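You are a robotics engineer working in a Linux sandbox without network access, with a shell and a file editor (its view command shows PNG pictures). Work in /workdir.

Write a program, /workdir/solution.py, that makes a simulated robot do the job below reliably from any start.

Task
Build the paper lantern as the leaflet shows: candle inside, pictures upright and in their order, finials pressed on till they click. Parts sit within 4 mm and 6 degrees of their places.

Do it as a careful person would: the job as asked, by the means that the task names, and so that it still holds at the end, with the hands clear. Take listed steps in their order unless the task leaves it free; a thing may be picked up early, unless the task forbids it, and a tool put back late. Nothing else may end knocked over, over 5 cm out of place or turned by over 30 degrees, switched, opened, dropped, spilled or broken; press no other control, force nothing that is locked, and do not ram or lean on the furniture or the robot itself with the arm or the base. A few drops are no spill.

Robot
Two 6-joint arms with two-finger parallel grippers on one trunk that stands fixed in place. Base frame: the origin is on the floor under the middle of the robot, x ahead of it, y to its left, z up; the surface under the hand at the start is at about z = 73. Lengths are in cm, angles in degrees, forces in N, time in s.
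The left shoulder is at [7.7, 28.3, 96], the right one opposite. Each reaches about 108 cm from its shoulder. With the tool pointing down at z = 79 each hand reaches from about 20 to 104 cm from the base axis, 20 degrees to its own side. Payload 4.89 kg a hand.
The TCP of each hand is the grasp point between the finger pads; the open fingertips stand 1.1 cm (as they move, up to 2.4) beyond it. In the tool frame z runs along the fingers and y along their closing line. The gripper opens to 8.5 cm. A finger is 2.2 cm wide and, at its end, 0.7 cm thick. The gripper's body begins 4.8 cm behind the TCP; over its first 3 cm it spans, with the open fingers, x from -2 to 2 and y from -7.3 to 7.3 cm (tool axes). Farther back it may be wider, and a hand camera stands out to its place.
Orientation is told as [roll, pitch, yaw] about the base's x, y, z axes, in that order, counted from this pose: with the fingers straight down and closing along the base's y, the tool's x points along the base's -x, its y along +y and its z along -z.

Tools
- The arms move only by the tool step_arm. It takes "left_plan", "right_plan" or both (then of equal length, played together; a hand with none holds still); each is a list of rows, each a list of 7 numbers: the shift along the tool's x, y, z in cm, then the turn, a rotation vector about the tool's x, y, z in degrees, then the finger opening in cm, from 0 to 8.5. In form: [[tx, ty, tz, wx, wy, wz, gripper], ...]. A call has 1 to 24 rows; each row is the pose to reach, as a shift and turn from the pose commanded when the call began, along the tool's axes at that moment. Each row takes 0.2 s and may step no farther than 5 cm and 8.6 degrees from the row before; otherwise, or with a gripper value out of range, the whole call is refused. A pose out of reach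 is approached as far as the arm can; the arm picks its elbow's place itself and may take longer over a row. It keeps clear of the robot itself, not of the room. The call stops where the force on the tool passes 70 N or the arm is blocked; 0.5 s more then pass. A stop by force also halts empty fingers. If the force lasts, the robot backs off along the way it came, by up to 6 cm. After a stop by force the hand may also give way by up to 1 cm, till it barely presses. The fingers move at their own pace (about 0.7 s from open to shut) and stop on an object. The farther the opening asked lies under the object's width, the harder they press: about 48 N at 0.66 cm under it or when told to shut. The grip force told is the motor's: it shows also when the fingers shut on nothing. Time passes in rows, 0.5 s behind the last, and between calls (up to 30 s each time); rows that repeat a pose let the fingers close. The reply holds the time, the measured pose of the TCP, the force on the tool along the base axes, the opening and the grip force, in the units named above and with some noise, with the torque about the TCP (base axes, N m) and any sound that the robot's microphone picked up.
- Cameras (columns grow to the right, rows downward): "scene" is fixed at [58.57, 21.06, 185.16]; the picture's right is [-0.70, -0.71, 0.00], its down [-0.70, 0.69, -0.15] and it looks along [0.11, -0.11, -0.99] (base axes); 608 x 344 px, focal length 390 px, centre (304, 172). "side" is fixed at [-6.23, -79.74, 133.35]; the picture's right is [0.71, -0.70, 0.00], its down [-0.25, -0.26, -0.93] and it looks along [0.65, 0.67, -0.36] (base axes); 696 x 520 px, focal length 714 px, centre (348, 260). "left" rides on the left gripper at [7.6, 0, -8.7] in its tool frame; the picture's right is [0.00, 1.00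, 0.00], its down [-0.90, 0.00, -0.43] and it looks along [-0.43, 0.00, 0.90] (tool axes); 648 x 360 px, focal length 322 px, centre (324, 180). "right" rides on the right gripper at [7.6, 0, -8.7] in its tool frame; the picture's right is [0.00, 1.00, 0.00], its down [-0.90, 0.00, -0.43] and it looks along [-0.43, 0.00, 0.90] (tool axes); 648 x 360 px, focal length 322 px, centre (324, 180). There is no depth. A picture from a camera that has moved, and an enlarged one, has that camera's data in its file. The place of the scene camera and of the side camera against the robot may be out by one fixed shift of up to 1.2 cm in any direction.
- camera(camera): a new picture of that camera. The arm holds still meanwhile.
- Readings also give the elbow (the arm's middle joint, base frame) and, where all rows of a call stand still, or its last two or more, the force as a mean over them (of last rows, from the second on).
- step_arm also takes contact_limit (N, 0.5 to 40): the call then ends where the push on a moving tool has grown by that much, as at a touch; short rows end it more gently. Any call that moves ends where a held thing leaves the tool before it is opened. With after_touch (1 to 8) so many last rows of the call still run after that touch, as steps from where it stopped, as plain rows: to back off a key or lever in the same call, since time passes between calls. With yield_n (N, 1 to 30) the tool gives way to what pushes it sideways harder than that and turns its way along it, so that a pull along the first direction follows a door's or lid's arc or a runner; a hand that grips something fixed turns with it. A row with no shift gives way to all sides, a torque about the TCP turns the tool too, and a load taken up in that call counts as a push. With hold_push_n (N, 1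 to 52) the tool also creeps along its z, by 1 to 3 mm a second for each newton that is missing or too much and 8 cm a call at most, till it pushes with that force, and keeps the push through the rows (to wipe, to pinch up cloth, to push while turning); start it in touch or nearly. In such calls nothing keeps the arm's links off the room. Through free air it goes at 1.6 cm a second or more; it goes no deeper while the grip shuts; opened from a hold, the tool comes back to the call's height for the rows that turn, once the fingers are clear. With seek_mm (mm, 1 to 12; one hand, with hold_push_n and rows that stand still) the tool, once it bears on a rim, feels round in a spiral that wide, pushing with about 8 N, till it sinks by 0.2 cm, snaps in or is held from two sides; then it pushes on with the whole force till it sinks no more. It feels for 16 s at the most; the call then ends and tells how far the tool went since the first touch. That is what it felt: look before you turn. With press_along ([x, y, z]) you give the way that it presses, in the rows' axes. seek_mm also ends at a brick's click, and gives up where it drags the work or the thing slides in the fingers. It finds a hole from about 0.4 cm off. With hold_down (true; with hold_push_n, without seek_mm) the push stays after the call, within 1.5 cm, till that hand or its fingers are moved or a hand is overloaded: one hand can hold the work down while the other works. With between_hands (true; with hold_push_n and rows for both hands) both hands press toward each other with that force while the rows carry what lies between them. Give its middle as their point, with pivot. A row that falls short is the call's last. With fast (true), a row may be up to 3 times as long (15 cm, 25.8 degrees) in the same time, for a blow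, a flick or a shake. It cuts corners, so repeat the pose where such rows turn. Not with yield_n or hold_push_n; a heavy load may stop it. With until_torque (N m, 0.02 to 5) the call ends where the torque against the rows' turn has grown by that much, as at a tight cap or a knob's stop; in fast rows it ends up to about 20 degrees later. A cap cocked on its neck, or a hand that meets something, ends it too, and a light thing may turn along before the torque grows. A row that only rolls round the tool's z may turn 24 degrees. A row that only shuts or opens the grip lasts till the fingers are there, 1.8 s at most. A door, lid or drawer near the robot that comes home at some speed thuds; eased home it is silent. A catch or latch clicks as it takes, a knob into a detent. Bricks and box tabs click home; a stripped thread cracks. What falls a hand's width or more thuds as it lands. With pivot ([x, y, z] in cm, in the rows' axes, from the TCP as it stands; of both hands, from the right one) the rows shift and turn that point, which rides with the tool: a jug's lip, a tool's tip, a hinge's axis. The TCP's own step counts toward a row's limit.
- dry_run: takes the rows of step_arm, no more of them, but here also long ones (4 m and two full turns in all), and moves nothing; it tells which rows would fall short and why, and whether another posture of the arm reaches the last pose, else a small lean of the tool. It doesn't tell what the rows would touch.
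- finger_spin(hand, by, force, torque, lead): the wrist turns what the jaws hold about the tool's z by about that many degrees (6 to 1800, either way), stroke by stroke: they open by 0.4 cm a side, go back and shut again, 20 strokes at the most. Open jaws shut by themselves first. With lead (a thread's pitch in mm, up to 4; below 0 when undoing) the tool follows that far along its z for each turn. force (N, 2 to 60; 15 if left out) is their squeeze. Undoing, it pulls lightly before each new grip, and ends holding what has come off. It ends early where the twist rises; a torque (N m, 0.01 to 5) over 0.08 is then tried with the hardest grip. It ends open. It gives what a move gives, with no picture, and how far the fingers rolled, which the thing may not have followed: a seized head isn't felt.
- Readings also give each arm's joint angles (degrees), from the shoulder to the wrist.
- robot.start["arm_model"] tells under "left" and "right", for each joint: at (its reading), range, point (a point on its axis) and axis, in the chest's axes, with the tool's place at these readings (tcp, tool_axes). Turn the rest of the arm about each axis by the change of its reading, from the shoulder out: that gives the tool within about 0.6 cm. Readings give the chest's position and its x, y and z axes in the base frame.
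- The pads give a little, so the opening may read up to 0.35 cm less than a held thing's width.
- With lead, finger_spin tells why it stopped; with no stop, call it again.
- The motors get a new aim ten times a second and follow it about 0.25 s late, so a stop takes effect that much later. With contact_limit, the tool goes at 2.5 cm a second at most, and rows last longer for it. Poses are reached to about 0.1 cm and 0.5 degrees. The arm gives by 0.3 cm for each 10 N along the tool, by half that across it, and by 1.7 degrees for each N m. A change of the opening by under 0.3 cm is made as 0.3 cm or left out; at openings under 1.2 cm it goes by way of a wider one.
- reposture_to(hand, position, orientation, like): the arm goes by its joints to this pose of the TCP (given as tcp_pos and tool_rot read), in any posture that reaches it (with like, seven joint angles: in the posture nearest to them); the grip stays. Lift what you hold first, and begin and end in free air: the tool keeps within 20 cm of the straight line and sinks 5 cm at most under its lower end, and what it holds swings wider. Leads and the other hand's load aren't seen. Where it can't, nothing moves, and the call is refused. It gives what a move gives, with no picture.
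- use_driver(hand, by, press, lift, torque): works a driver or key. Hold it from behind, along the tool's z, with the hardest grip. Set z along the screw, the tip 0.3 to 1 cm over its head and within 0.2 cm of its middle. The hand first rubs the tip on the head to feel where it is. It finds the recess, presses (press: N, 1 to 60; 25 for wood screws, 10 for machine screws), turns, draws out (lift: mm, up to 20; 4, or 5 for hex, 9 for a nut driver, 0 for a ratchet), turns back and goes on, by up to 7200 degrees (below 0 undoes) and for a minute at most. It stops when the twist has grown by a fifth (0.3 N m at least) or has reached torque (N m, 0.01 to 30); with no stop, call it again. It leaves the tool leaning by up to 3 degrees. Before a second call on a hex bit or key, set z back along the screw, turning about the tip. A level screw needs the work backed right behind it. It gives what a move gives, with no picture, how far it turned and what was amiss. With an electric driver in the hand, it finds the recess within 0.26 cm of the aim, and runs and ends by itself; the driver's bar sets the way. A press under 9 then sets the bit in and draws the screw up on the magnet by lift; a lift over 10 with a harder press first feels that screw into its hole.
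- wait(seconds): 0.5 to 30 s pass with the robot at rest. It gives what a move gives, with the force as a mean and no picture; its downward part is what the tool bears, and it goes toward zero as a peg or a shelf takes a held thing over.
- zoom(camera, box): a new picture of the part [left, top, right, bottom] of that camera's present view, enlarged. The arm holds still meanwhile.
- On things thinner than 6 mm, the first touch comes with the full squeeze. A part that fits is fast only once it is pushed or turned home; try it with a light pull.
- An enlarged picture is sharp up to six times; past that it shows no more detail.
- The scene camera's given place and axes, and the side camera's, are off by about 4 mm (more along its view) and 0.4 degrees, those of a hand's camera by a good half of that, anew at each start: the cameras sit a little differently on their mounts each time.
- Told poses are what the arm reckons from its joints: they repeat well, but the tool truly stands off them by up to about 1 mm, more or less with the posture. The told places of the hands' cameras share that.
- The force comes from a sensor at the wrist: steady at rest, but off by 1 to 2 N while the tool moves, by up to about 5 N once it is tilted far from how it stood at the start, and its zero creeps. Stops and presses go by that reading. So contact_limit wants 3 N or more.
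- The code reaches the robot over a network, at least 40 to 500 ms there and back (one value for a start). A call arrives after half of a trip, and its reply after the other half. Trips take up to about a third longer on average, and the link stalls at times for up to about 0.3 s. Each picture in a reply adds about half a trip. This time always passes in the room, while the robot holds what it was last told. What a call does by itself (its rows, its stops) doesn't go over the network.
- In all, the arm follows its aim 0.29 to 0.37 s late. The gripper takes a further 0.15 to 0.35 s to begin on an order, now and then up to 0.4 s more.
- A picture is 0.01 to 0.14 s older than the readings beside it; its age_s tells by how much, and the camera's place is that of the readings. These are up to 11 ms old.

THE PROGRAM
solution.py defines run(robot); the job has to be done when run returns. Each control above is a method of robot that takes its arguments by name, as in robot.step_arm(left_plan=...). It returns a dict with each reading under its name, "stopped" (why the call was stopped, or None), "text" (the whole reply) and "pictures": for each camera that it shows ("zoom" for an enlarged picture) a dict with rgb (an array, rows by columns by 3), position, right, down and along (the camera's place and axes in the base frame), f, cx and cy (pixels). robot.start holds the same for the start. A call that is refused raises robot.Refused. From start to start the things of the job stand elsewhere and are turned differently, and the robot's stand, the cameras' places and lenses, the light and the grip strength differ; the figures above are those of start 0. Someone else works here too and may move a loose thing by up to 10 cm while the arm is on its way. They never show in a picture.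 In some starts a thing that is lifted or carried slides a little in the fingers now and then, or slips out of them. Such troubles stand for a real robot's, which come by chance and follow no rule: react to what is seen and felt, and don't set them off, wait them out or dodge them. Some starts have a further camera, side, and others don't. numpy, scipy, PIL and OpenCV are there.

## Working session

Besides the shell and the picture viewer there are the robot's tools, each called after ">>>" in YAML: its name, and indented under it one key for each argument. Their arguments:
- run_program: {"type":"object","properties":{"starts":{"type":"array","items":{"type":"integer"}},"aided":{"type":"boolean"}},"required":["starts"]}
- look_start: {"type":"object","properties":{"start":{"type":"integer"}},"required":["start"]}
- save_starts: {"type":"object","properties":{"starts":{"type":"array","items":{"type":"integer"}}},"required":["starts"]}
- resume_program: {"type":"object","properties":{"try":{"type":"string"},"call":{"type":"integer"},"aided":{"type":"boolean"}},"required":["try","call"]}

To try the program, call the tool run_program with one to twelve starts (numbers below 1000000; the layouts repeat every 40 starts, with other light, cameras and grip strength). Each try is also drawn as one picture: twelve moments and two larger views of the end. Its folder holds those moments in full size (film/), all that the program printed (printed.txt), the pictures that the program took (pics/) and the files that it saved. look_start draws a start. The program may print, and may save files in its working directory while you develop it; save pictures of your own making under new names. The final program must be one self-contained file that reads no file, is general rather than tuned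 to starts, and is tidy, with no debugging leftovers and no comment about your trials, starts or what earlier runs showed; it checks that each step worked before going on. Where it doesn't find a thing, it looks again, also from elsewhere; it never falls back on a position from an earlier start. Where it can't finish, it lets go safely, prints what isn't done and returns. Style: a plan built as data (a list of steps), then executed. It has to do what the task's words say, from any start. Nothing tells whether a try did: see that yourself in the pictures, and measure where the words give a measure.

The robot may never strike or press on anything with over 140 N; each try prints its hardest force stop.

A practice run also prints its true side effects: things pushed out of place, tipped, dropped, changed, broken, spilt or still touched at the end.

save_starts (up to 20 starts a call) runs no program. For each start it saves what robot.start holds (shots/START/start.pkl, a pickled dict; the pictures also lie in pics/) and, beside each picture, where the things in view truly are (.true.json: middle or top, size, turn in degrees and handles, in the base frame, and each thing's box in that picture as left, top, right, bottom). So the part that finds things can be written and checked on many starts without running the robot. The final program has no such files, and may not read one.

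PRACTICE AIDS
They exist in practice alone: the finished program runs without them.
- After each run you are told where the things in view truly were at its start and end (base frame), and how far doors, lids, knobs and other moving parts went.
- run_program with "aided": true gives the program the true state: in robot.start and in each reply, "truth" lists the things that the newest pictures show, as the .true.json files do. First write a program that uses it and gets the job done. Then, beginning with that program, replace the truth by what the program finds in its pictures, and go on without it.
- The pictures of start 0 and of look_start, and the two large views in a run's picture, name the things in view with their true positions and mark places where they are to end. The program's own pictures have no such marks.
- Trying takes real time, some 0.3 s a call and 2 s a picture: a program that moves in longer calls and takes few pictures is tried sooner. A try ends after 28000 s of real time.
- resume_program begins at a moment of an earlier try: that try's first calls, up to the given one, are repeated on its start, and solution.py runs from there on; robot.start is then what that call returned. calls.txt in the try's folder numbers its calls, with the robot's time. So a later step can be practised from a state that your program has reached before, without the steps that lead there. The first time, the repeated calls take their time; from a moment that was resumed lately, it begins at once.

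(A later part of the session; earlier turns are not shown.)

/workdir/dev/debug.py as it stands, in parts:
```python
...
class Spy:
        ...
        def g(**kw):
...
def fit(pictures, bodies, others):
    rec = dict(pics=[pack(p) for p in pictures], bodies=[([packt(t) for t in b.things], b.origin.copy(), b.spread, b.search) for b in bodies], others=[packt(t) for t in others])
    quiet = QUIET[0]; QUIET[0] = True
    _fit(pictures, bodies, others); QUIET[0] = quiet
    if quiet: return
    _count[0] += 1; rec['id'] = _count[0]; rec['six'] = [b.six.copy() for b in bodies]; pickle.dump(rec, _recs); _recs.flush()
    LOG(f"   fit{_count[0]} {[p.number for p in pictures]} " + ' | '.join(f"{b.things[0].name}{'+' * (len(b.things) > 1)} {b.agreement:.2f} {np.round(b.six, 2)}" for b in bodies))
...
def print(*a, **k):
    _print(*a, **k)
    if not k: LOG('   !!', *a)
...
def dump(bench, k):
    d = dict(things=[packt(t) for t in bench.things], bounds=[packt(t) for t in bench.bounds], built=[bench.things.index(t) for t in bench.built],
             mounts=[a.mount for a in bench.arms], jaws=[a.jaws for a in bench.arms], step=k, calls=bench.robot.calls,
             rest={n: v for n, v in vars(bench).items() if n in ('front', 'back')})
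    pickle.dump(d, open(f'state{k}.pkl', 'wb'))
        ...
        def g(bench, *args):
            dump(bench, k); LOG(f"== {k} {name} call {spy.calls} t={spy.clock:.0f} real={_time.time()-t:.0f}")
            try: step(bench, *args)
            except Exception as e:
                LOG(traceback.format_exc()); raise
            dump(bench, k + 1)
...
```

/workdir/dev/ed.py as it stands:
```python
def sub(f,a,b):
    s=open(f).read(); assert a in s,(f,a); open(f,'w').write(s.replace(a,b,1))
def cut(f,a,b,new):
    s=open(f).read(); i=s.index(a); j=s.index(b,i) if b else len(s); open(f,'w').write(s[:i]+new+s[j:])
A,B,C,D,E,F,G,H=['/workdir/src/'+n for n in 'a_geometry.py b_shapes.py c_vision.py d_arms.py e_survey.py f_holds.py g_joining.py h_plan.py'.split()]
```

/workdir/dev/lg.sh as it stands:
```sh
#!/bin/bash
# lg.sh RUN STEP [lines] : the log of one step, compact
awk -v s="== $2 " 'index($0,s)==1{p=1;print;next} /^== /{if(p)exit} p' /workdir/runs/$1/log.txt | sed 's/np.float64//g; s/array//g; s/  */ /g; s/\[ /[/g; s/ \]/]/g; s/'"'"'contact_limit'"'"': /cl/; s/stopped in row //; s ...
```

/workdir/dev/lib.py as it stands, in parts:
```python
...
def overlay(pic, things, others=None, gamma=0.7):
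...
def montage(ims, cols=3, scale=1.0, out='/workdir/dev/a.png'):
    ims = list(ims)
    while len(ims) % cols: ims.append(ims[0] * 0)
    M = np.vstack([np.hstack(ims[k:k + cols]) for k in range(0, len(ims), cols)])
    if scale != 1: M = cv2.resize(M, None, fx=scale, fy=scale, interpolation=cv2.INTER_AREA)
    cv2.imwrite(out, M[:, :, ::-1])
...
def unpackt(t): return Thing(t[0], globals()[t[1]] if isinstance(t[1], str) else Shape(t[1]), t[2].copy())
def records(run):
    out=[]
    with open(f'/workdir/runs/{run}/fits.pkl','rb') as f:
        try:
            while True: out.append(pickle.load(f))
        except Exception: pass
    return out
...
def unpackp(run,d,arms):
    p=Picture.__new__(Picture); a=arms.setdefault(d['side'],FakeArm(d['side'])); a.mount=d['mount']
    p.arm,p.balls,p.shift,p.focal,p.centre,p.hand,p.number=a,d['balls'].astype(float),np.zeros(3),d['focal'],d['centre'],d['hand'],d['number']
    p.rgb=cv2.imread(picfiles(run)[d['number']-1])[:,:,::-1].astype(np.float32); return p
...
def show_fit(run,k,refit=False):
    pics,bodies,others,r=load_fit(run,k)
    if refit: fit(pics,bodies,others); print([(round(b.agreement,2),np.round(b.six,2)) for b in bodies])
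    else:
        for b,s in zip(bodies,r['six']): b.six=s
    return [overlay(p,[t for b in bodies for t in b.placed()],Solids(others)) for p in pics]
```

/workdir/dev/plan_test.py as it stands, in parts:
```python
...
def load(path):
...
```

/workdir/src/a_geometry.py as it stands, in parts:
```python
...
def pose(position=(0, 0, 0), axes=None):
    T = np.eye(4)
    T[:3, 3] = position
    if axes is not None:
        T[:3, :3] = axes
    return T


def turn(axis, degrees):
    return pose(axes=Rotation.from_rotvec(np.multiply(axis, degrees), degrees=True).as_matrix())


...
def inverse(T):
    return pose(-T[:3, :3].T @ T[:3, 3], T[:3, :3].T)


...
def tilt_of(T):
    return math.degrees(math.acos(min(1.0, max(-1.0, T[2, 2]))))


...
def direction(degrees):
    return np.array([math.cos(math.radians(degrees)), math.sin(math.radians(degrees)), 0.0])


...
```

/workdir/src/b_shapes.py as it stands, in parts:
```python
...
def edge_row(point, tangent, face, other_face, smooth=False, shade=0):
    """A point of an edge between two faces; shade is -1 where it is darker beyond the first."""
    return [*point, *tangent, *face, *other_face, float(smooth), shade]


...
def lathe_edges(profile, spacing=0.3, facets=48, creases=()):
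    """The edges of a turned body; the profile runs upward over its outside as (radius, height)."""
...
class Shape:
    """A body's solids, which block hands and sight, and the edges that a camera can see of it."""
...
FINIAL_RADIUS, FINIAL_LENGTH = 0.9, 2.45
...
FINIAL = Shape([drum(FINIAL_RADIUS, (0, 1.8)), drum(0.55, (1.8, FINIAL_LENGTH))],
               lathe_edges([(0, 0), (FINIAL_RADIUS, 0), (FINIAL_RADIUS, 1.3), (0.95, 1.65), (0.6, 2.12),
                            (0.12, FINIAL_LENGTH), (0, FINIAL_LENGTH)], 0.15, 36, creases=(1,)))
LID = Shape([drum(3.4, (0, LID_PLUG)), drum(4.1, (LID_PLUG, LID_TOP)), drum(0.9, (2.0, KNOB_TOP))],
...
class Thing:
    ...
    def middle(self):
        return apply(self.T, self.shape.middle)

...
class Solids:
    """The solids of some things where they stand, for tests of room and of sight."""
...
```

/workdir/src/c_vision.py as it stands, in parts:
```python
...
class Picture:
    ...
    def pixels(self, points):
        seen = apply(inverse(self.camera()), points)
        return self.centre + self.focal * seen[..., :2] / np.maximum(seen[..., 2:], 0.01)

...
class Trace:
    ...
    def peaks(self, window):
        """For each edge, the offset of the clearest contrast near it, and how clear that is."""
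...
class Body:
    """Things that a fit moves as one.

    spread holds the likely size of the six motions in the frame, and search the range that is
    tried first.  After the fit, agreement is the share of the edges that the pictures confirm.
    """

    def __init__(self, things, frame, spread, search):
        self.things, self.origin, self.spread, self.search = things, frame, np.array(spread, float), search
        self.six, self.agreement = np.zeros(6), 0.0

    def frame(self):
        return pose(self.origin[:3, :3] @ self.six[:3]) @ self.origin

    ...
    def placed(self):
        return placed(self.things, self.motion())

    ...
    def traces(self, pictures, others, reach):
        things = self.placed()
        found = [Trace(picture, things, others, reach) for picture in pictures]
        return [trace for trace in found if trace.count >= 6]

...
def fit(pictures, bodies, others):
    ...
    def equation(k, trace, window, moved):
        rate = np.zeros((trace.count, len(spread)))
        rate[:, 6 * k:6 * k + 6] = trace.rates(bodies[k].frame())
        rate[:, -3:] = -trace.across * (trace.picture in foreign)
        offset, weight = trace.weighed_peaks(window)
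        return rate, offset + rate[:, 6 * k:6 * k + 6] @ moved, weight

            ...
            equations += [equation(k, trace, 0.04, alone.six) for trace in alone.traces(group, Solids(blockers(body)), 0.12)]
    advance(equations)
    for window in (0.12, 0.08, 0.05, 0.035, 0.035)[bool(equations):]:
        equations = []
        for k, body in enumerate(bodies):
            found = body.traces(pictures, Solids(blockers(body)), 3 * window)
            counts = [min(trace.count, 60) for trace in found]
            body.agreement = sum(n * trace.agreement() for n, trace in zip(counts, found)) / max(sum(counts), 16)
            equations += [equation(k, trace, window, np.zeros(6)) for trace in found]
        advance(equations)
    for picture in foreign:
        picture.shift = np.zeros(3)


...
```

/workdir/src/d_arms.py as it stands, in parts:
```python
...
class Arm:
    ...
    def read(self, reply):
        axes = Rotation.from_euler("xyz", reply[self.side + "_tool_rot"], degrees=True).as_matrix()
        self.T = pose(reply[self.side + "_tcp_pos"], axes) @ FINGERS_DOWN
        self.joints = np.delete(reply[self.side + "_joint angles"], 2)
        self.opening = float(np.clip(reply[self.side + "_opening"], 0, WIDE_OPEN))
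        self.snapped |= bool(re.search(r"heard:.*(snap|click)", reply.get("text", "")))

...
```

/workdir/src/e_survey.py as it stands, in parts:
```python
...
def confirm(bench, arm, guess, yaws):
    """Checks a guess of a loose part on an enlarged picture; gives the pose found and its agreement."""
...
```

View /workdir/dev/a.png

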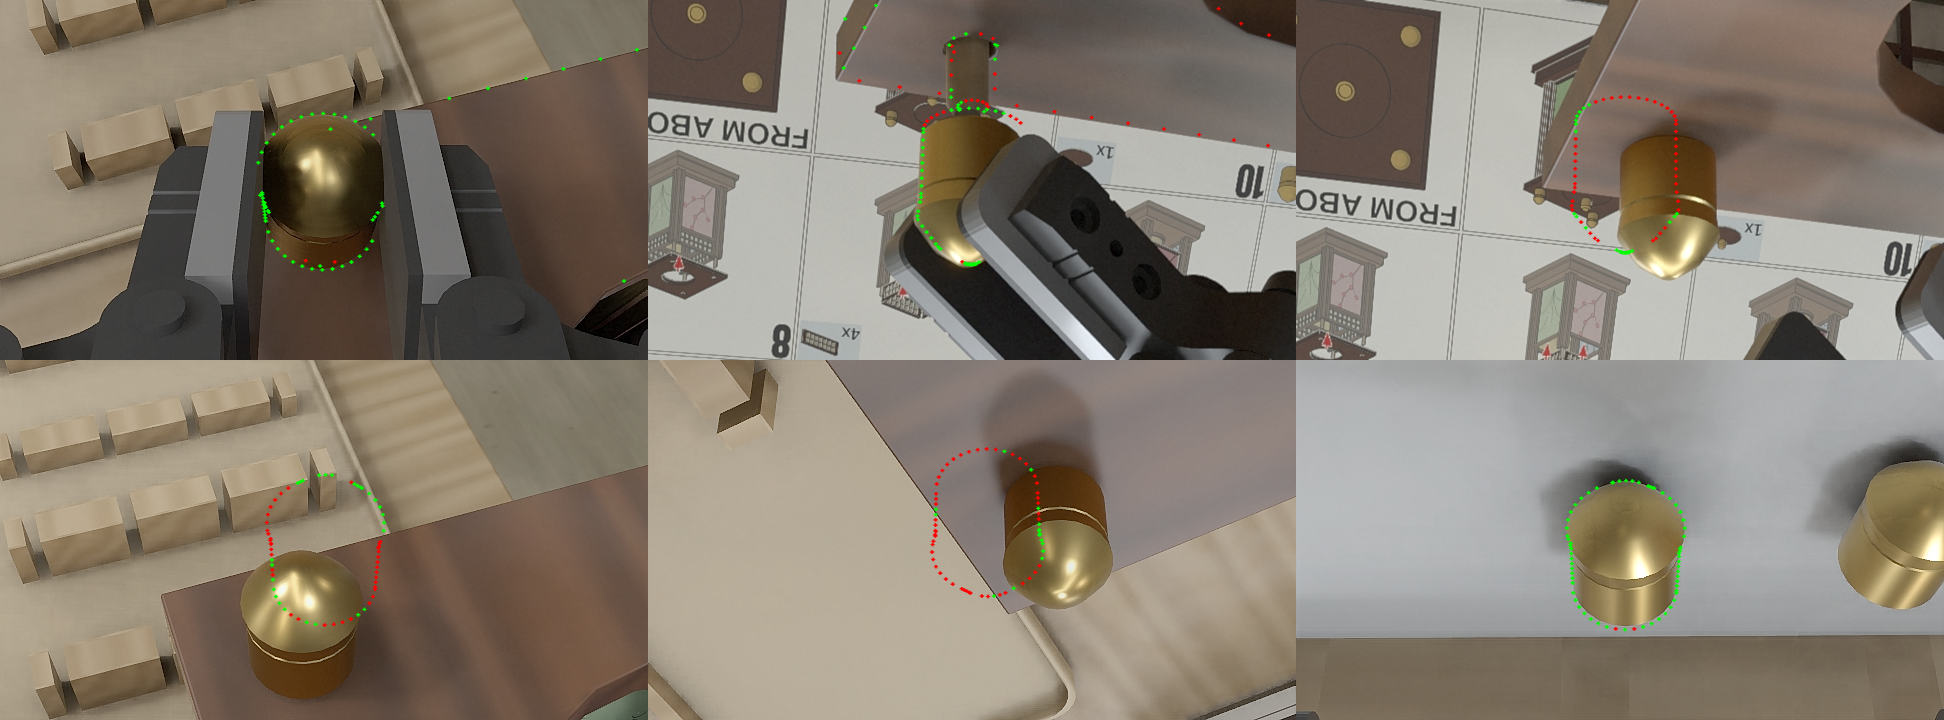

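```bash
cd /workdir && for r in 016_start78 016_start73 016_start42 016_start59 016_start65 016_start67 016_start76; do echo $r; grep -B2 -A2 hold_push runs/$r/log.txt | sed "s/'press_along': \[[^]]*\]//; s/  */ /g" | cut -c1-190 | head -17; done
```

```text
016_start78
 #455 l n=12 g=0.0 {'contact_limit': 7} -> [77.48, 2.56, 97.07] [0.9, 50.7, -157.1] o=1.84 F=[1.5, 0.3, -0.3] stopped in row 12 (left hand): the force on the tool changed 
 lower finial left 0.24 (0, 0, 0)
 #456 l n=8 g=0.0 {'hold_push_n': 48, } -> [77.39, 2.5, 96.4] [1.2, 52.6, -156.5] o=1.84 F=[2.2, 1.7, 47.5] heard: snap
 #457 l n=2 g=4.0 -> [77.47, 2.52, 96.43] [0.6, 52.3, -156.9] o=4.01 F=[1.0, 0.3, -1.9] 
 #458 l n=5 g=4.0 -> [72.81, 0.73, 97.79] [0.8, 50.2, -157.2] o=4.01 F=[1.4, 0.7, -2.6] heard: pop
016_start73
 #545 l n=12 g=0.0 {'contact_limit': 7} -> [76.24, -7.17, 96.34] [-3.4, -62.6, 20.0] o=1.89 F=[0.5, 0.1, 5.9] 
 lower finial left 0.08 (0, 0, 0)
 #546 l n=8 g=0.0 {'hold_push_n': 48, } -> [76.07, -7.21, 96.0] [-4.7, -64.9, 21.6] o=1.89 F=[2.5, 0.8, 47.8] heard: snap
 #547 l n=2 g=4.0 -> [76.19, -7.15, 95.81] [-5.7, -64.3, 22.4] o=3.97 F=[4.2, 0.5, 43.7] 
 #548 l n=5 g=4.0 -> [70.7, -8.86, 96.35] [-2.7, -62.3, 19.2] o=4.13 F=[0.5, 0.4, -1.5] stopped in row 5 (left hand): the held thing left the tool; 
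016_start42
 #445 l n=12 g=0.0 {'contact_limit': 7} -> [75.02, 7.1, 96.65] [1.1, 55.6, 55.9] o=1.82 F=[0.7, -1.8, 2.1] stopped in row 12 (left hand): the force on the tool changed 
 lower finial left 0.18 (0, 0, 0)
 #446 l n=8 g=0.0 {'hold_push_n': 48, } -> [75.11, 7.14, 96.22] [-0.2, 56.4, 55.3] o=1.82 F=[-0.5, -4.4, 48.7] heard: snap
 #447 l n=2 g=4.0 -> [75.15, 7.14, 96.24] [0.0, 56.4, 55.5] o=4.0 F=[0.0, -1.7, 0.8] 
 #448 l n=5 g=4.0 -> [78.1, 11.41, 97.97] [1.3, 55.3, 56.0] o=4.0 F=[0.6, -1.6, 0.3] heard: pop
--
 #475 l n=10 g=0.0 {'contact_limit': 7} -> [75.89, 18.86, 97.05] [1.2, 60.4, 71.2] o=1.79 F=[0.9, 1.5, 4.0] 
 lower finial left -0.13 (0, 0, 0)
 #476 l n=8 g=0.0 {'hold_push_n': 48, } -> [76.08, 19.0, 96.09] [-0.5, 61.7, 70.0] o=1.82 F=[1.2, 3.3, 46.4] 
 #477 l n=2 g=4.0 -> [76.14, 19.13, 96.15] [-0.4, 61.8, 70.1] o=4.03 F=[1.0, -1.0, -0.1] heard: thud
 #478 l n=5 g=4.0 -> [77.78, 24.03, 97.46] [1.0, 60.3, 71.4] o=4.03 F=[0.5, -1.1, 0.5] 
--
 #522 l n=12 g=0.0 {'contact_limit': 7} -> [73.48, 17.54, 96.65] [-0.9, -59.5, -34.6] o=1.82 F=[0.0, 2.6, -0.4] stopped in row 12 (left hand): the force on the tool changed 
 lower finial left 0.15 (0, 0, 0)
 #523 l n=8 g=0.0 {'hold_push_n': 48, } -> [73.43, 17.59, 96.07] [0.4, -62.1, -35.9] o=1.82 F=[1.6, 1.4, 47.6] heard: snap
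 #524 l n=2 g=4.0 -> [73.52, 17.58, 95.91] [1.2, -62.0, -36.4] o=3.97 F=[4.4, 1.2, 43.7] 
 #525 l n=5 g=4.0 -> [70.04, 20.02, 96.26] [-1.1, -59.6, -34.1] o=4.13 F=[1.7, 1.9, -2.4] stopped in row 4 (left hand): the held thing left the tool; 
016_start59
 #474 l n=12 g=0.0 {'contact_limit': 7} -> [72.46, -11.89, 96.63] [-0.6, 57.0, 104.0] o=1.88 F=[3.2, 0.2, 2.8] stopped in row 12 (left hand): the force on the tool changed 
 lower finial left 0.21 (0, 0, 0)
 #475 l n=8 g=0.0 {'hold_push_n': 48, } -> [72.42, -11.81, 96.17] [-1.5, 59.2, 102.8] o=1.88 F=[2.3, -1.3, 46.1] heard: snap
 #476 l n=2 g=4.0 -> [72.45, -11.77, 96.18] [-0.6, 59.3, 103.5] o=4.03 F=[3.8, -0.3, 1.1] 
 #477 l n=5 g=4.0 -> [71.07, -6.62, 97.36] [-0.4, 56.9, 104.1] o=4.03 F=[3.4, -0.4, 0.7] 
--
 #498 l n=12 g=0.0 {'contact_limit': 7} -> [76.38, -0.23, 96.6] [-1.7, 56.6, 58.4] o=1.88 F=[4.1, 0.0, 3.2] stopped in row 12 (left hand): the force on the tool changed 
 lower finial left 0.09 (0, 0, 0)
 #499 l n=8 g=0.0 {'hold_push_n': 48, } -> [76.46, -0.13, 96.2] [-2.3, 57.8, 58.1] o=1.85 F=[2.3, 0.4, 48.6] heard: snap
 #500 l n=2 g=4.0 -> [76.48, -0.15, 96.22] [-1.1, 57.8, 59.1] o=3.99 F=[4.2, -1.4, 1.5] 
 #501 l n=5 g=4.0 -> [79.1, 4.48, 97.71] [-1.2, 56.6, 59.1] o=3.99 F=[3.2, -1.2, 1.1] 
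--
 #521 l n=12 g=0.0 {'contact_limit': 7} -> [60.42, -8.37, 96.39] [1.1, -72.1, -31.5] o=1.85 F=[1.1, 2.1, 1.0] stopped in row 12 (left hand): the force on the tool changed 
 lower finial left 0.23 (0, 0, 0)
 #522 l n=8 g=0.0 {'hold_push_n': 48, } -> [60.36, -8.37, 95.66] [1.0, -74.8, -31.4] o=1.85 F=[1.8, 1.3, 47.0] heard: snap
 #523 l n=2 g=4.0 -> [60.4, -8.4, 95.57] [0.8, -75.0, -31.3] o=3.93 F=[3.6, 0.8, 46.5] 
 #524 l n=5 g=4.0 -> [55.24, -5.3, 95.33] [2.3, -71.7, -32.8] o=4.09 F=[1.5, 1.4, -0.9] stopped in row 5 (left hand): the held thing left the tool; heard: pop, thud
016_start65
 #448 l n=12 g=0.0 {'contact_limit': 7} -> [81.94, -17.35, 96.63] [1.1, 56.8, 96.5] o=1.87 F=[1.0, -0.1, -1.6] stopped in row 12 (left hand): the force on the tool changed 
 lower finial left 0.20 (0, 0, 0)
 #449 l n=8 g=0.0 {'hold_push_n': 48, } -> [81.92, -17.21, 96.21] [-0.8, 58.8, 94.6] o=1.87 F=[2.2, -0.6, 47.7] heard: snap
 #450 l n=2 g=4.0 -> [81.83, -17.39, 96.06] [-1.5, 58.7, 93.7] o=4.0 F=[0.4, -3.4, 44.8] 
 #451 l n=5 g=4.0 -> [81.4, -11.97, 96.84] [1.1, 56.9, 96.7] o=4.1 F=[0.8, 0.2, -2.2] stopped in row 5 (left hand): the held thing left the tool; 
016_start67
 #477 l n=12 g=0.0 {'contact_limit': 7} -> [73.24, 0.55, 96.73] [2.4, 56.5, 114.1] o=1.84 F=[0.8, -1.8, 3.2] stopped in row 11 (left hand): the force on the tool changed 
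 lower finial left 0.20 (0, 0, 0)
 #478 l n=8 g=0.0 {'hold_push_n': 48, } -> [73.22, 0.66, 96.17] [0.3, 58.5, 112.0] o=1.84 F=[1.9, -3.3, 48.0] heard: snap
 #479 l n=2 g=4.0 -> [73.29, 0.64, 96.17] [0.4, 58.4, 112.1] o=4.0 F=[-0.3, -1.6, 1.3] 
 #480 l n=5 g=4.0 -> [71.23, 5.6, 97.52] [2.4, 56.4, 114.2] o=4.0 F=[0.3, -1.5, 1.1] 
--
 #507 l n=12 g=0.0 {'contact_limit': 7} -> [75.62, 12.71, 96.69] [1.5, 53.9, 67.6] o=1.84 F=[1.3, -0.2, 3.1] stopped in row 11 (left hand): the force on the tool changed 
 lower finial left 0.28 (0, 0, 0)
 #508 l n=8 g=0.0 {'hold_push_n': 48, } -> [75.77, 12.84, 96.24] [0.4, 55.1, 66.8] o=1.84 F=[0.0, -0.7, 49.4] heard: snap
 #509 l n=2 g=4.0 -> [75.82, 12.89, 96.26] [0.5, 55.1, 66.9] o=4.0 F=[1.1, -0.7, 0.5] 
 #510 l n=5 g=4.0 -> [77.75, 17.5, 98.12] [1.7, 53.7, 67.6] o=4.0 F=[1.0, -0.6, 0.1] 
016_start76
 #461 l n=12 g=0.0 {'contact_limit': 7} -> [82.42, -10.01, 96.76] [2.8, 55.5, 103.6] o=1.84 F=[3.3, 0.7, -0.5] stopped in row 12 (left hand): the force on the tool changed 
 lower finial left 0.23 (0, 0, 0)
 #462 l n=8 g=0.0 {'hold_push_n': 48, } -> [82.34, -9.93, 96.18] [0.4, 57.7, 101.3] o=1.84 F=[4.3, -0.2, 47.6] heard: snap
 #463 l n=2 g=4.0 -> [82.35, -10.05, 96.0] [1.0, 57.8, 101.6] o=4.0 F=[4.8, -3.6, 43.5] 
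 #464 l n=5 g=4.0 -> [81.38, -4.79, 97.05] [3.2, 55.1, 103.8] o=4.04 F=[2.7, 0.8, -2.6] 
--
 #490 l n=12 g=0.0 {'contact_limit': 7} -> [84.59, 2.68, 96.55] [-0.9, -62.0, -47.0] o=1.88 F=[1.2, -0.4, -1.2] stopped in row 12 (left hand): the force on the tool changed 
 lower finial left 0.16 (0, 0, 0)
 #491 l n=8 g=0.0 {'hold_push_n': 48, } -> [84.52, 2.72, 95.98] [0.7, -64.9, -48.6] o=1.88 F=[3.2, -2.4, 47.8] heard: snap
 #492 l n=2 g=4.0 -> [84.63, 2.65, 95.76] [1.1, -64.5, -48.8] o=4.92 F=[4.7, -4.4, 45.2] 
 #493 l n=5 g=4.0 -> [81.39, 6.16, 96.06] [-0.8, -62.5, -46.8] o=4.16 F=[1.4, -0.8, -4.5] stopped in row 5 (left hand): the held thing left the tool; 
```

```bash
cd /workdir && dev/lg.sh 016_start42 18 22 150; dev/lg.sh 016_start42 0 200 120 | grep -A44 "likely.*sought" | tail -48 | cut -c1-110
```

```text
== 18 finial 2 call 449 t=1031 real=1599
 move finial ((1.26),'left',([-1.87,0. ,2.45,0. ,-60. ,0.]),330) 0.2s
 move finial ((1.55),'left',([-1.86,0. ,2.09,0. ,72. ,180.]),255) 0.1s
 move finial ((1.16),'left',([-1.87,0. ,2.45,0. ,60. ,180.]),255) 0.3s
 #450 r n=16 g=8.5 -> [50.01,-47.94,113.08] [-0.1,0.1,0.0] o=8.51 F=[0.7,-0.4,0.0] 
 #451 l n=17 g=6.5 -> [83.77,58.27,81.48] [0.0,-30.0,102.5] o=6.53 F=[0.6,-0.7,0.2] 
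 fit120 [147] finial 0.97 [-0.1 0.21 -0.01 0. 0. 2.34]
 #453 l n=3 g=4.0 -> [83.89,58.55,81.48] [0.0,-30.0,105.1] o=4.0 F=[0.6,-0.2,0.5] 
 #454 l n=18 g=4.0 {cl7} -> [83.04,61.73,75.84] [0.0,-30.0,105.1] o=4.0 F=[0.7,-0.1,1.0] 
 fit121 [148] finial 0.92 [-0.03 0.11 0.03 0. 0. 1.]
 #456 l n=2 g=0.0 -> [83.05,61.72,75.84] [0.0,-30.0,105.1] o=1.79 F=[0.8,-0.2,1.1] 
 #457 l n=10 g=0.0 {cl15} -> [83.03,61.73,79.82] [0.0,-30.0,105.1] o=1.79 F=[0.2,-0.2,-0.7] 
 #458 l n=17 g=0.0 -> [75.67,18.46,99.57] [-2.3,59.8,68.1] o=1.79 F=[0.9,-0.8,0.6] 
 #459 r n=18 g=8.5 -> [62.83,13.43,107.72] [-0.2,-52.5,14.9] o=8.51 F=[-1.3,-2.8,2.9] 
 fit122 [149,150] finial 0.75 [-0.22 -0.04 0.52 0.05 -0.84 -0.09] | plinth+ 0.87 [0.08 0.02 -0.02 0. 0. -0.12]
 fit123 [149,150] finial 0.69 [0.54 0.04 0.06 0.02 3.35 0.23] | plinth+ 0.85 [0.07 0.02 -0.01 0. 0. -0.16]
 fit124 [149,150] finial 0.42 [-0.45 -0.15 -0.18 1.12 -4.23 1.35] | plinth+ 0.92 [0.07 0.02 -0.01 0. 0. -0.13]
 fit125 [149,150] finial 0.63 [0.28 -0.15 -0.14 1.94 4.06 2.17] | plinth+ 0.88 [0.06 0.03 -0.03 0. 0. 0.07]
 #462 l n=2 g=0.0 {cl6} -> [75.78,18.76,98.67] [-1.9,60.8,68.5] o=1.79 F=[0.9,-1.6,0.5] 
 fit126 [151,152] finial 0.68 [-0.15 -0.02 0.19 0.43 0.5 0.66] | plinth+ 0.94 [-0.01 -0.14 0.02 0. 0. 0.03]
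 fit127 [153,154] finial 0.68 [-0.02 0.01 0.06 0.23 -0.35 0.51] | plinth+ 0.89 [-0.01 0.07 0. 0. 0. -0.01]
 fit128 [153,154] finial 0.66 [-0.19 -0.04 0.48 0.43 0.78 0.34] | plinth+ 0.81 [-0. 0.08 -0.01 0. 0. 0.12]
 likely sought [14] (75.2,37.9,0):0.51 (65.6,42.7,0):0.16 0.1s
 fit10 [15] sought 0.98 [0.03 0.05 0.01 0. 0. 0.]
 likely sought [14] (85.0,41.3,0):0.42 (79.0,67.3,0):0.20 0.1s
 fit11 [16] sought 0.93 [-0.16 0.05 0. 0. 0. 0.]
 likely sought [14] (77.2,63.3,0):0.33 (79.0,66.5,0):0.23 0.1s
 fit12 [17] sought 0.90 [0.06 0.07 0.04 0. 0. 0.]
 likely sought [14] (79.0,45.9,180):0.44 (65.8,43.1,30):0.39 (83.8,52.3,150):0.34 (82.6,62.7,-90):0.32 (95.2,4
 fit13 [18] sought 0.96 [-0.01 -0.04 -0.02 0. 0. -0.2]
 fit14 [18] sought 0.63 [-0.1 0. 0. 0. 0. -8.02]
 fit15 [18] sought 0.55 [0.51 -0.28 0. 0. 0. -24.77]
 fit16 [18] sought 0.67 [0.43 -0.04 -0. 0. 0. 0.05]
 fit17 [18] sought 0.52 [0.39 0.19 0. 0. 0. 2.19]
 fit18 [18] sought 0.63 [0.02 -0.29 0. 0. 0. 6.6]
 fit19 [19] sought 0.90 [0.16 0.05 -0.02 0. 0. 10.98]
 fit20 [19] sought 0.62 [0.2 -0.17 -0. 0. 0. 7.79]
 fit21 [19] sought 0.54 [0.18 -0.38 0. 0. 0. -24.88]
 fit22 [19] sought 0.57 [0.18 0.11 -0. 0. 0. 6.07]
 fit23 [19] sought 0.55 [0.07 0.15 -0. 0. 0. -28.11]
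 fit24 [19] sought 0.53 [-0.68 0.52 -0. 0. 0. -11.41]
 fit25 [20] sought 0.62 [0.11 -0.03 -0. 0. 0. 3.]
 fit26 [20] sought 0.54 [-0. 0.2 0. 0. 0. 8.71]
 fit27 [20] sought 0.51 [0.11 -0.45 0. 0. 0. 16.78]
 fit28 [20] sought 0.99 [0.24 0. -0.01 0. 0. -21.15]
 fit29 [20] sought 0.51 [-0.07 0.13 0. 0. 0. 7.3]
 fit30 [20] sought 0.60 [0.07 0.06 -0. 0. 0. 3.21]
 fit31 [21] sought 0.75 [0.25 -0.03 0.01 0. 0. 12.69]
 fit32 [21] sought 0.65 [0.06 0.43 -0. 0. 0. -10.74]
 fit33 [21] sought 0.56 [-0.33 0.63 0. 0. 0. 6.81]
 fit34 [21] sought 0.67 [0.21 0.08 -0. 0. 0. 3.17]
 fit35 [21] sought 0.58 [0.15 -0.18 -0. 0. 0. -16.07]
 fit36 [21] sought 0.69 [0.18 0.18 0. 0. 0. 6.21]
 #42 l n=8 g=8.5 -> [50.0,48.03,112.97] [0.0,0.1,0.2] o=8.51 F=[0.4,-0.5,0.1] 
 #43 r n=12 g=8.5 -> [65.62,-9.19,101.93] [-0.4,-24.4,-0.1] o=8.51 F=[-1.1,-1.2,1.3] 
```

```bash
cd /workdir && cat > dev/t20.py <<'E'
exec(open('dev/lib.py').read())
ims=[]
for k in (13,19,28,31,120,121,122):
    ims+=show_fit('016_start42',k)
ims+=show_fit('016_start42',126)[1:]
montage(ims,3)
E
python dev/t20.py
```

```text
(no output)
```

View /workdir/dev/a.png

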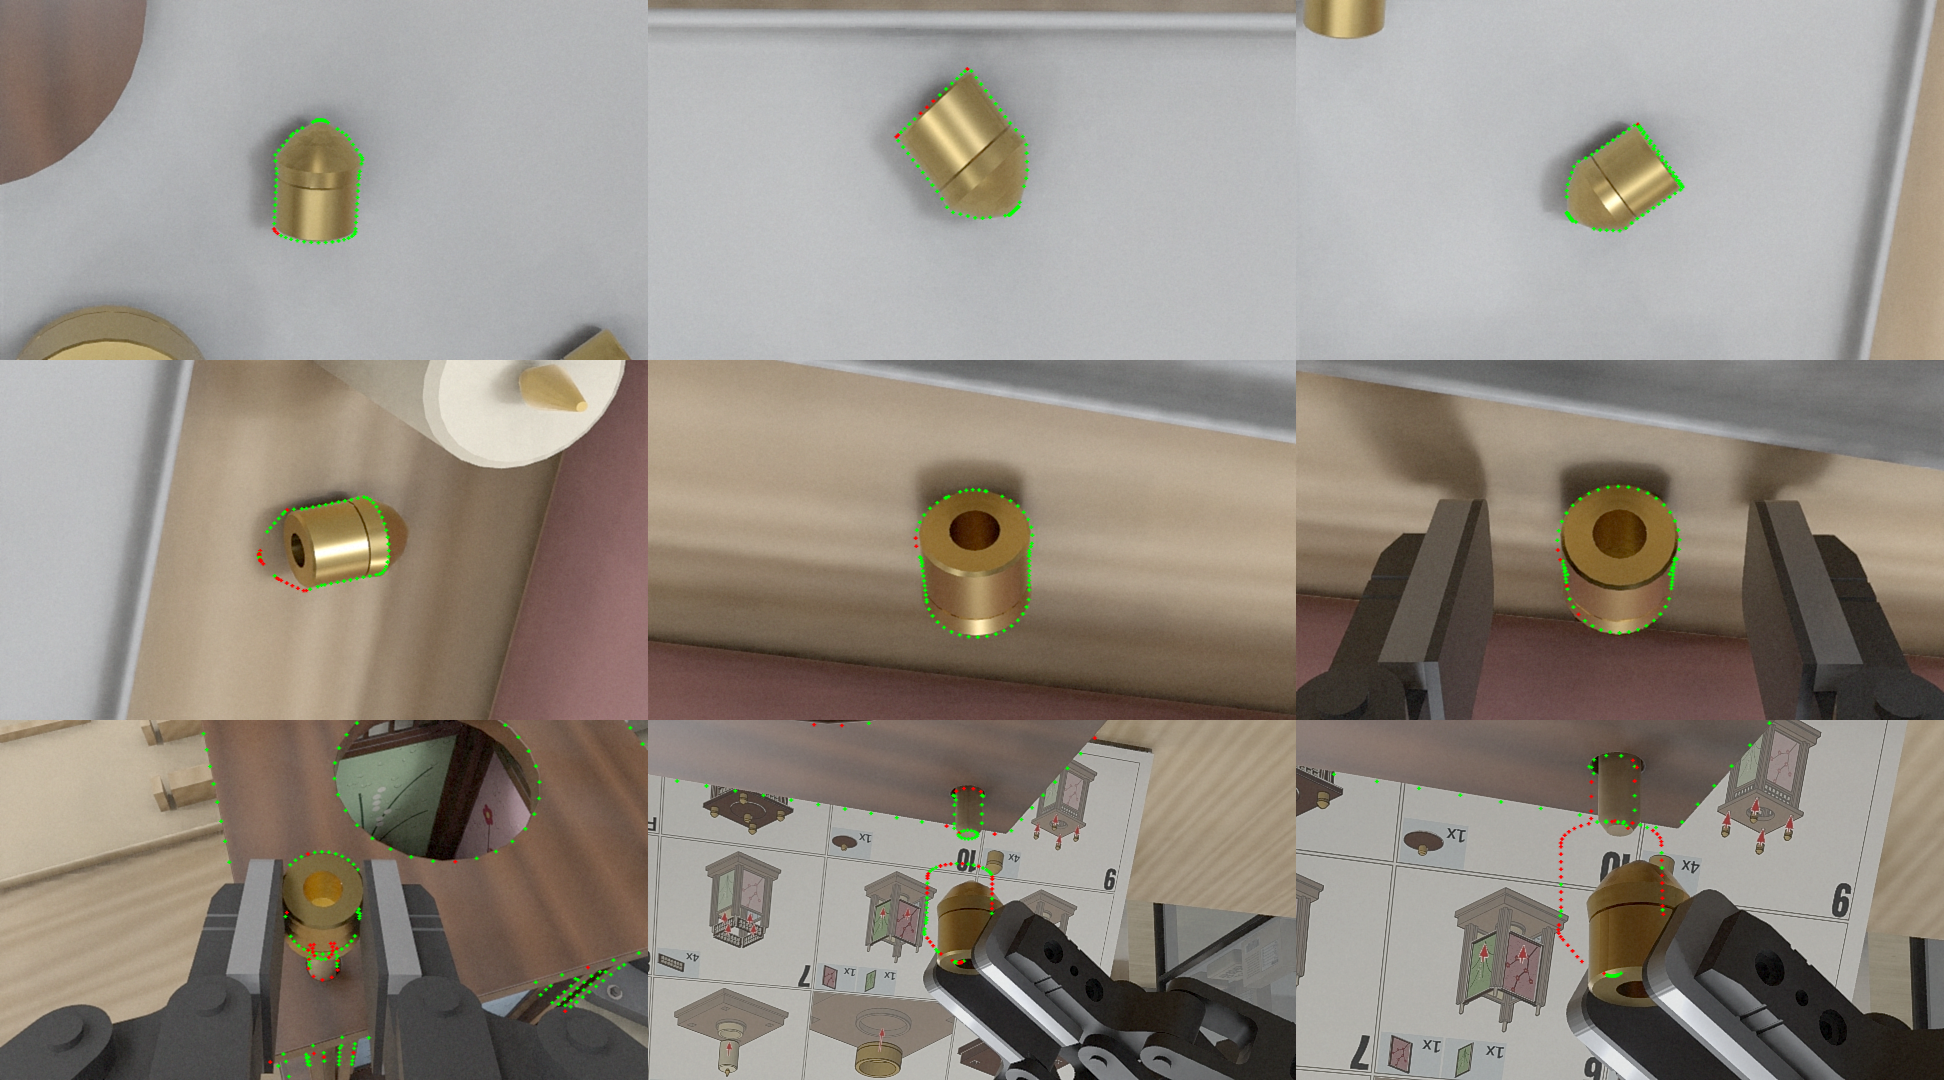

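```bash
cd /workdir && cat > /tmp/e.py <<'E'
exec(open('dev/ed.py').read())
sub(B,'''(0.12, FINIAL_LENGTH), (0, FINIAL_LENGTH)], 0.15, 36, creases=(1,)))''','''(0.12, FINIAL_LENGTH), (0, FINIAL_LENGTH)], 0.15, 36, creases=(1, 2))
               + [edge_row(0.39 * direction(a), direction(a + 90), -Z, -Z) for a in range(0, 360, 15)])''')
sub(C,'''    tried first.  After the fit, agreement is the share of the edges that the pictures confirm.
''','''    tried first.  After the fit, agreement is the share of the edges that the pictures confirm,
    and support weighs the confirmed edges against the others.
''')
sub(C,"self.six, self.agreement = np.zeros(6), 0.0","self.six, self.agreement, self.support = np.zeros(6), 0.0, 0.0")
sub(C,'''            equations += [equation(k, trace, window, np.zeros(6)) for trace in found]''','''            body.support = (body.agreement - 0.6) * sum(trace.count for trace in found)
            equations += [equation(k, trace, window, np.zeros(6)) for trace in found]''')
E
python /tmp/e.py
cat > dev/t21.py <<'E'
exec(open('dev/lib.py').read())
import os
cases=[]
for run in sorted(os.listdir('runs')):
    if not run.startswith('016'): continue
    seen=set()
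    for r in records(run):
        if not r['id'] or len(r['bodies'])!=1: continue
        t=r['bodies'][0][0]
        if len(t)==1 and t[0][1]=='FINIAL' and 10<tilt_of(t[0][2])<170 and r['pics'][0]['number'] not in seen:
            seen.add(r['pics'][0]['number']); cases.append((run,r))
print(len(cases))
out=[]
for run,r in cases:
    pic=unpackp(run,r['pics'][0],{}); g=unpackt(r['bodies'][0][0][0]); others=[unpackt(t) for t in r['others']]
    frame=pose(g.middle()); res=[]
    sought=g.name=='sought'
    for a in (range(0,360,60) if sought else (0,180)):
        b=Body(placed([g],frame@turn(Z,a)@inverse(frame)),frame,(1,1,.1 if sought else .05,0,0,30 if sought else 20),(1,1,0,0,0,30 if sought else 20))
        fit([pic],[b],others); res.append((b.support,b.agreement,a,b))
    res.sort(key=lambda x:-x[0]); best=res[0]
    ax=best[3].placed()[0].T[:3,2]
    opp=[x for x in res if x[3].placed()[0].T[:3,2]@ax<0]
    im=overlay(pic,best[3].placed(),Solids(others)); uv=pic.pixels(best[3].placed()[0].middle()).astype(int)
    im=cv2.copyMakeBorder(im,200,200,200,200,0)[max(uv[1]+90,0):max(uv[1]+90,0)+220,max(uv[0]+90,0):max(uv[0]+90,0)+220]
    im=cv2.resize(im,(160,160)) if im.size else np.zeros((160,160,3),np.uint8)
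    cv2.putText(im,f"{best[1]:.2f} {best[0]:.0f}/{opp[0][0]:.0f}",(2,14),0,.5,(255,255,255),2);cv2.putText(im,f"{best[1]:.2f} {best[0]:.0f}/{opp[0][0]:.0f}",(2,14),0,.5,(0,0,255),1)
    out.append((best[1],im,run,r['id'],sought))
out.sort(key=lambda x:x[0])
pickle.dump(out,open('/tmp/fin.pkl','wb'))
montage([o[1] for o in out][:120],12)
E
time python dev/t21.py
```

```text
134
real	0m34.282s
user	1m6.325s
sys	0m1.454s
```

View /workdir/dev/a.png

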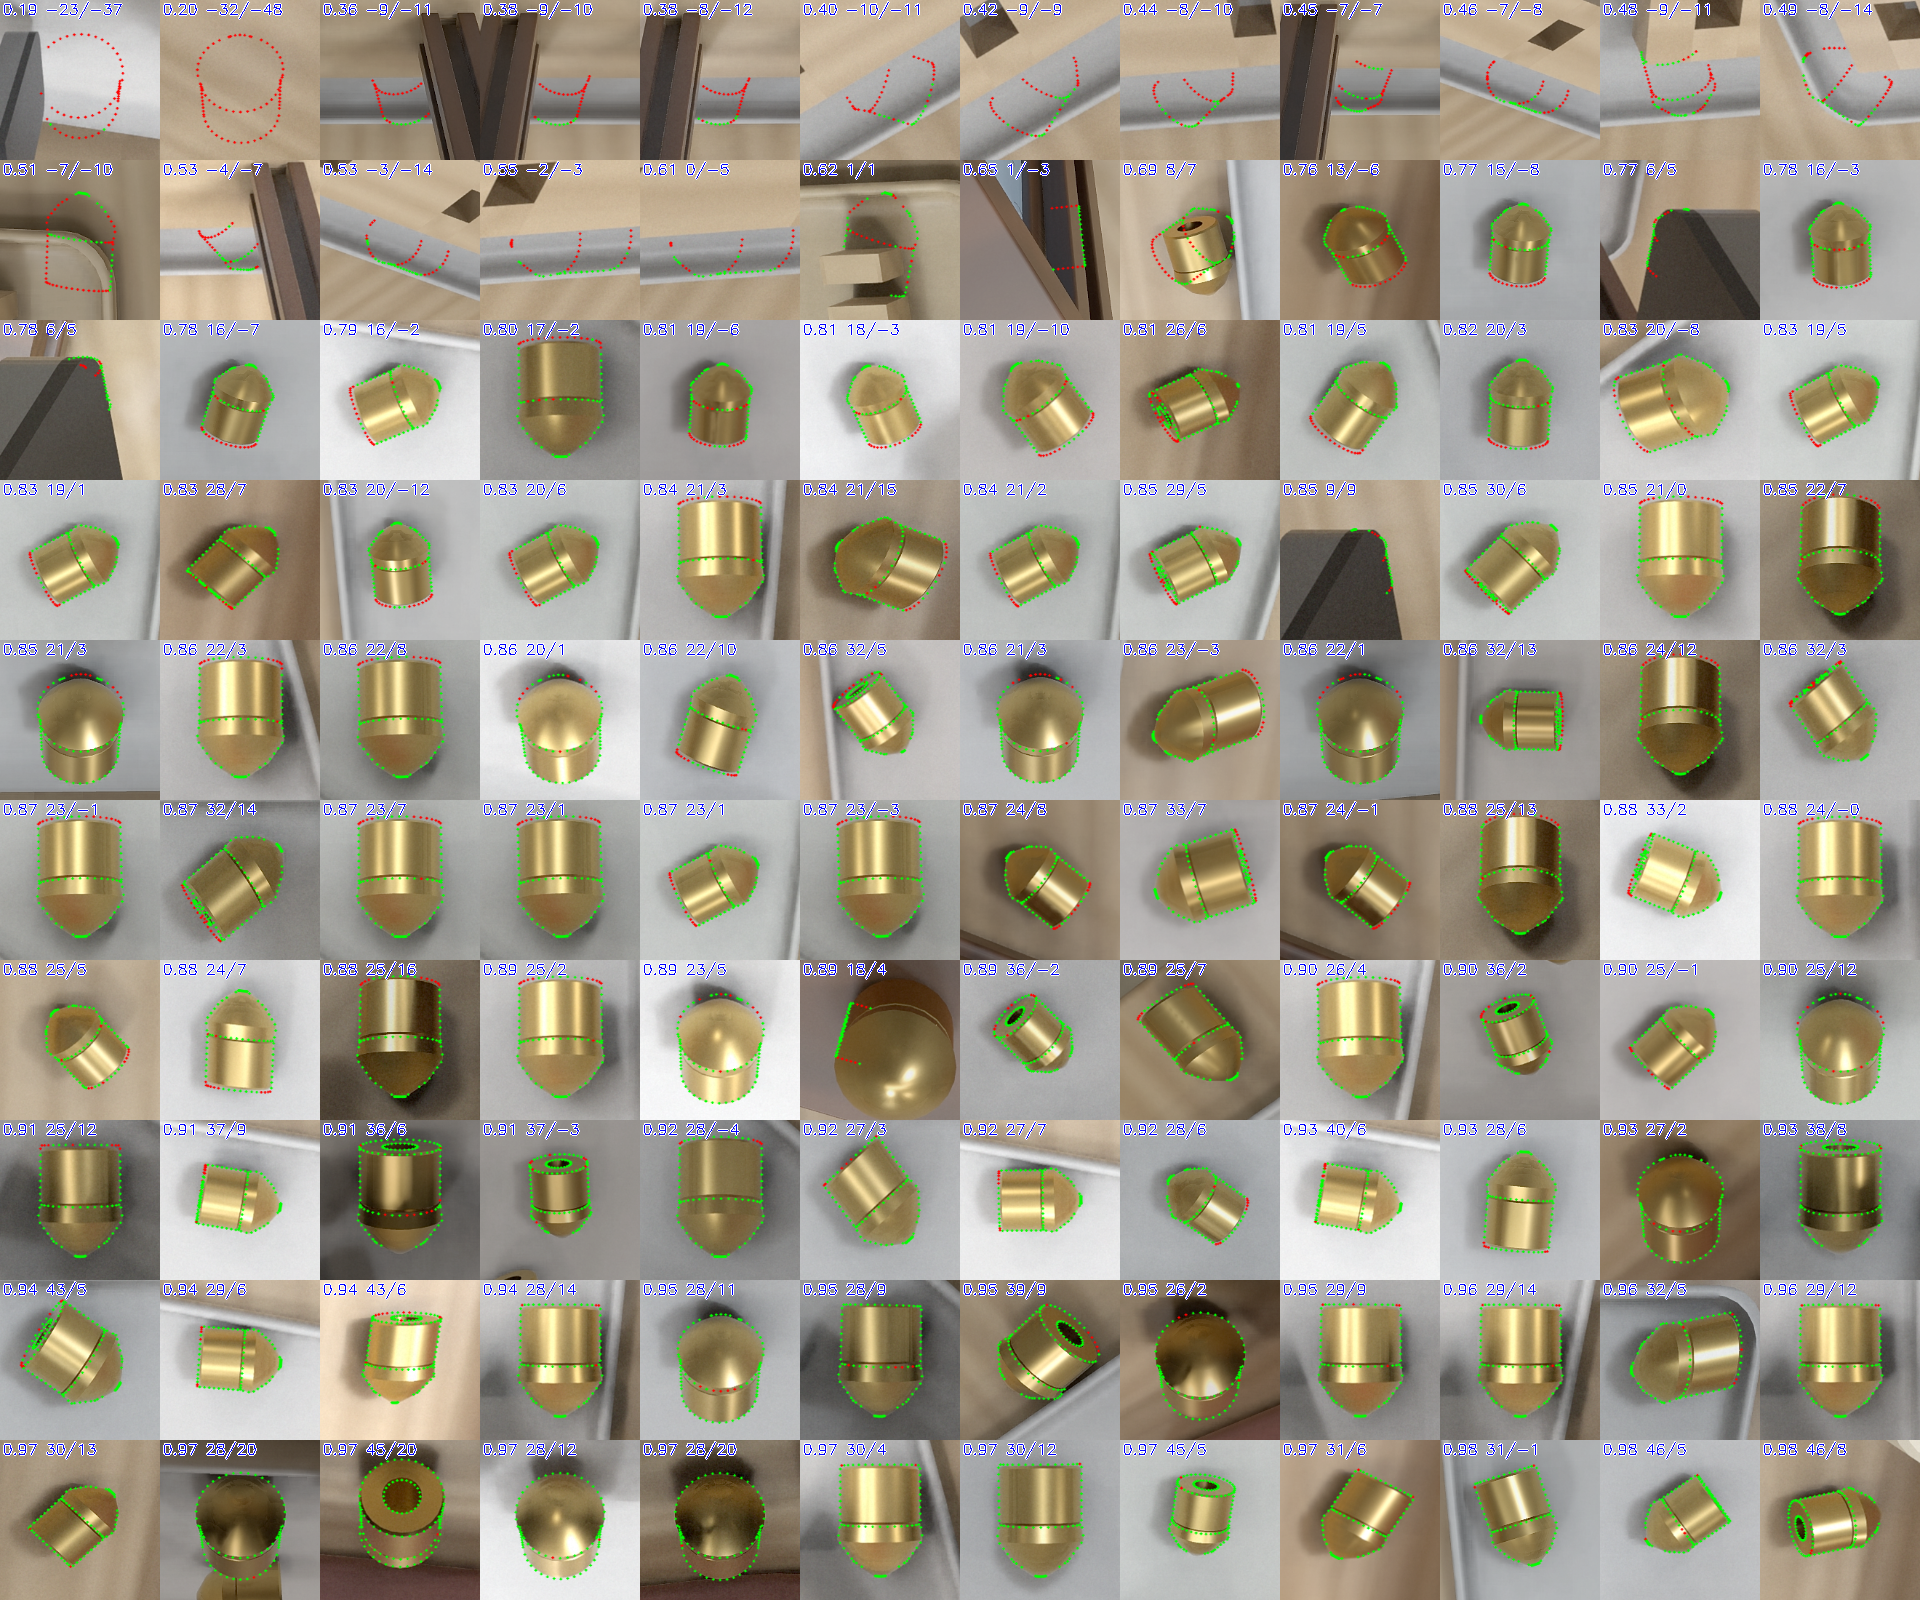

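```bash
cd /workdir && cat > dev/t22.py <<'E'
exec(open('dev/lib.py').read())
out=pickle.load(open('/tmp/fin.pkl','rb'))
good=[o for o in out if o[0]>0.8]
recs={}
data=[]
for o in good[::3]:
    run,k=o[2],o[3]
    recs.setdefault(run,{r['id']:r for r in records(run)})
    r=recs[run][k]
    pic=unpackp(run,r['pics'][0],{}); g=unpackt(r['bodies'][0][0][0]); others=[unpackt(t) for t in r['others']]
    frame=pose(g.middle()); res=[]
    for a in (range(0,360,60) if o[4] else (0,180)):
        b=Body(placed([g],frame@turn(Z,a)@inverse(frame)),frame,(1,1,.1,0,0,30),(1,1,0,0,0,30)); fit([pic],[b],others); res.append(b)
    b=max(res,key=lambda b:b.support)
    if b.support>14: data.append((pic,b.placed()[0].T,others))
print(len(data))
def shape(p):
    r,ch,g,r2,z2,r3,z3,L,h=p
    return Shape(FINIAL.solids, lathe_edges([(0,0),(r-ch,0),(r,ch),(r,g),(r2,z2),(r3,z3),(0.12,L),(0,L)],0.15,36,creases=(1,3))+[edge_row(h*direction(a),direction(a+90),-Z,-Z) for a in range(0,360,15)])
def score(p):
    s=shape(p); tot=[]
    for pic,T,others in data:
        t=Thing('f',s,T); b=Body([t],pose(t.middle()),(1,1,.1,0,0,30),(.15,.15,0,0,0,3)); fit([pic],[b],others)
        tr=b.traces([pic],Solids(others),0.2)[0]; off,cl=tr.peaks(0.05)
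        tot.append(np.mean(np.minimum(cl/.5,1)*np.exp(-(off/0.04)**2)))
    return np.mean(tot)
p=np.array([0.9,0.06,1.22,0.95,1.58,0.6,2.06,2.4,0.39]); best=score(p); print(best)
for step in (0.04,0.02):
    for i in range(len(p)):
        for d in (step,-step):
            while True:
                q=p.copy(); q[i]+=d
                if q[1]<0.015: break
                s=score(q)
                if s>best+1e-3: best,p=s,q
                else: break
    print(best,p.round(2),flush=True)
E
time python dev/t22.py
```

```text
36
0.8619628173718921
0.874306423483878 [0.9  0.06 1.18 0.95 1.58 0.64 2.06 2.4  0.39]
0.8801035719321484 [0.9  0.08 1.18 0.95 1.58 0.64 2.06 2.4  0.39]
real	1m15.208s
user	2m26.334s
sys	0m2.812s
```

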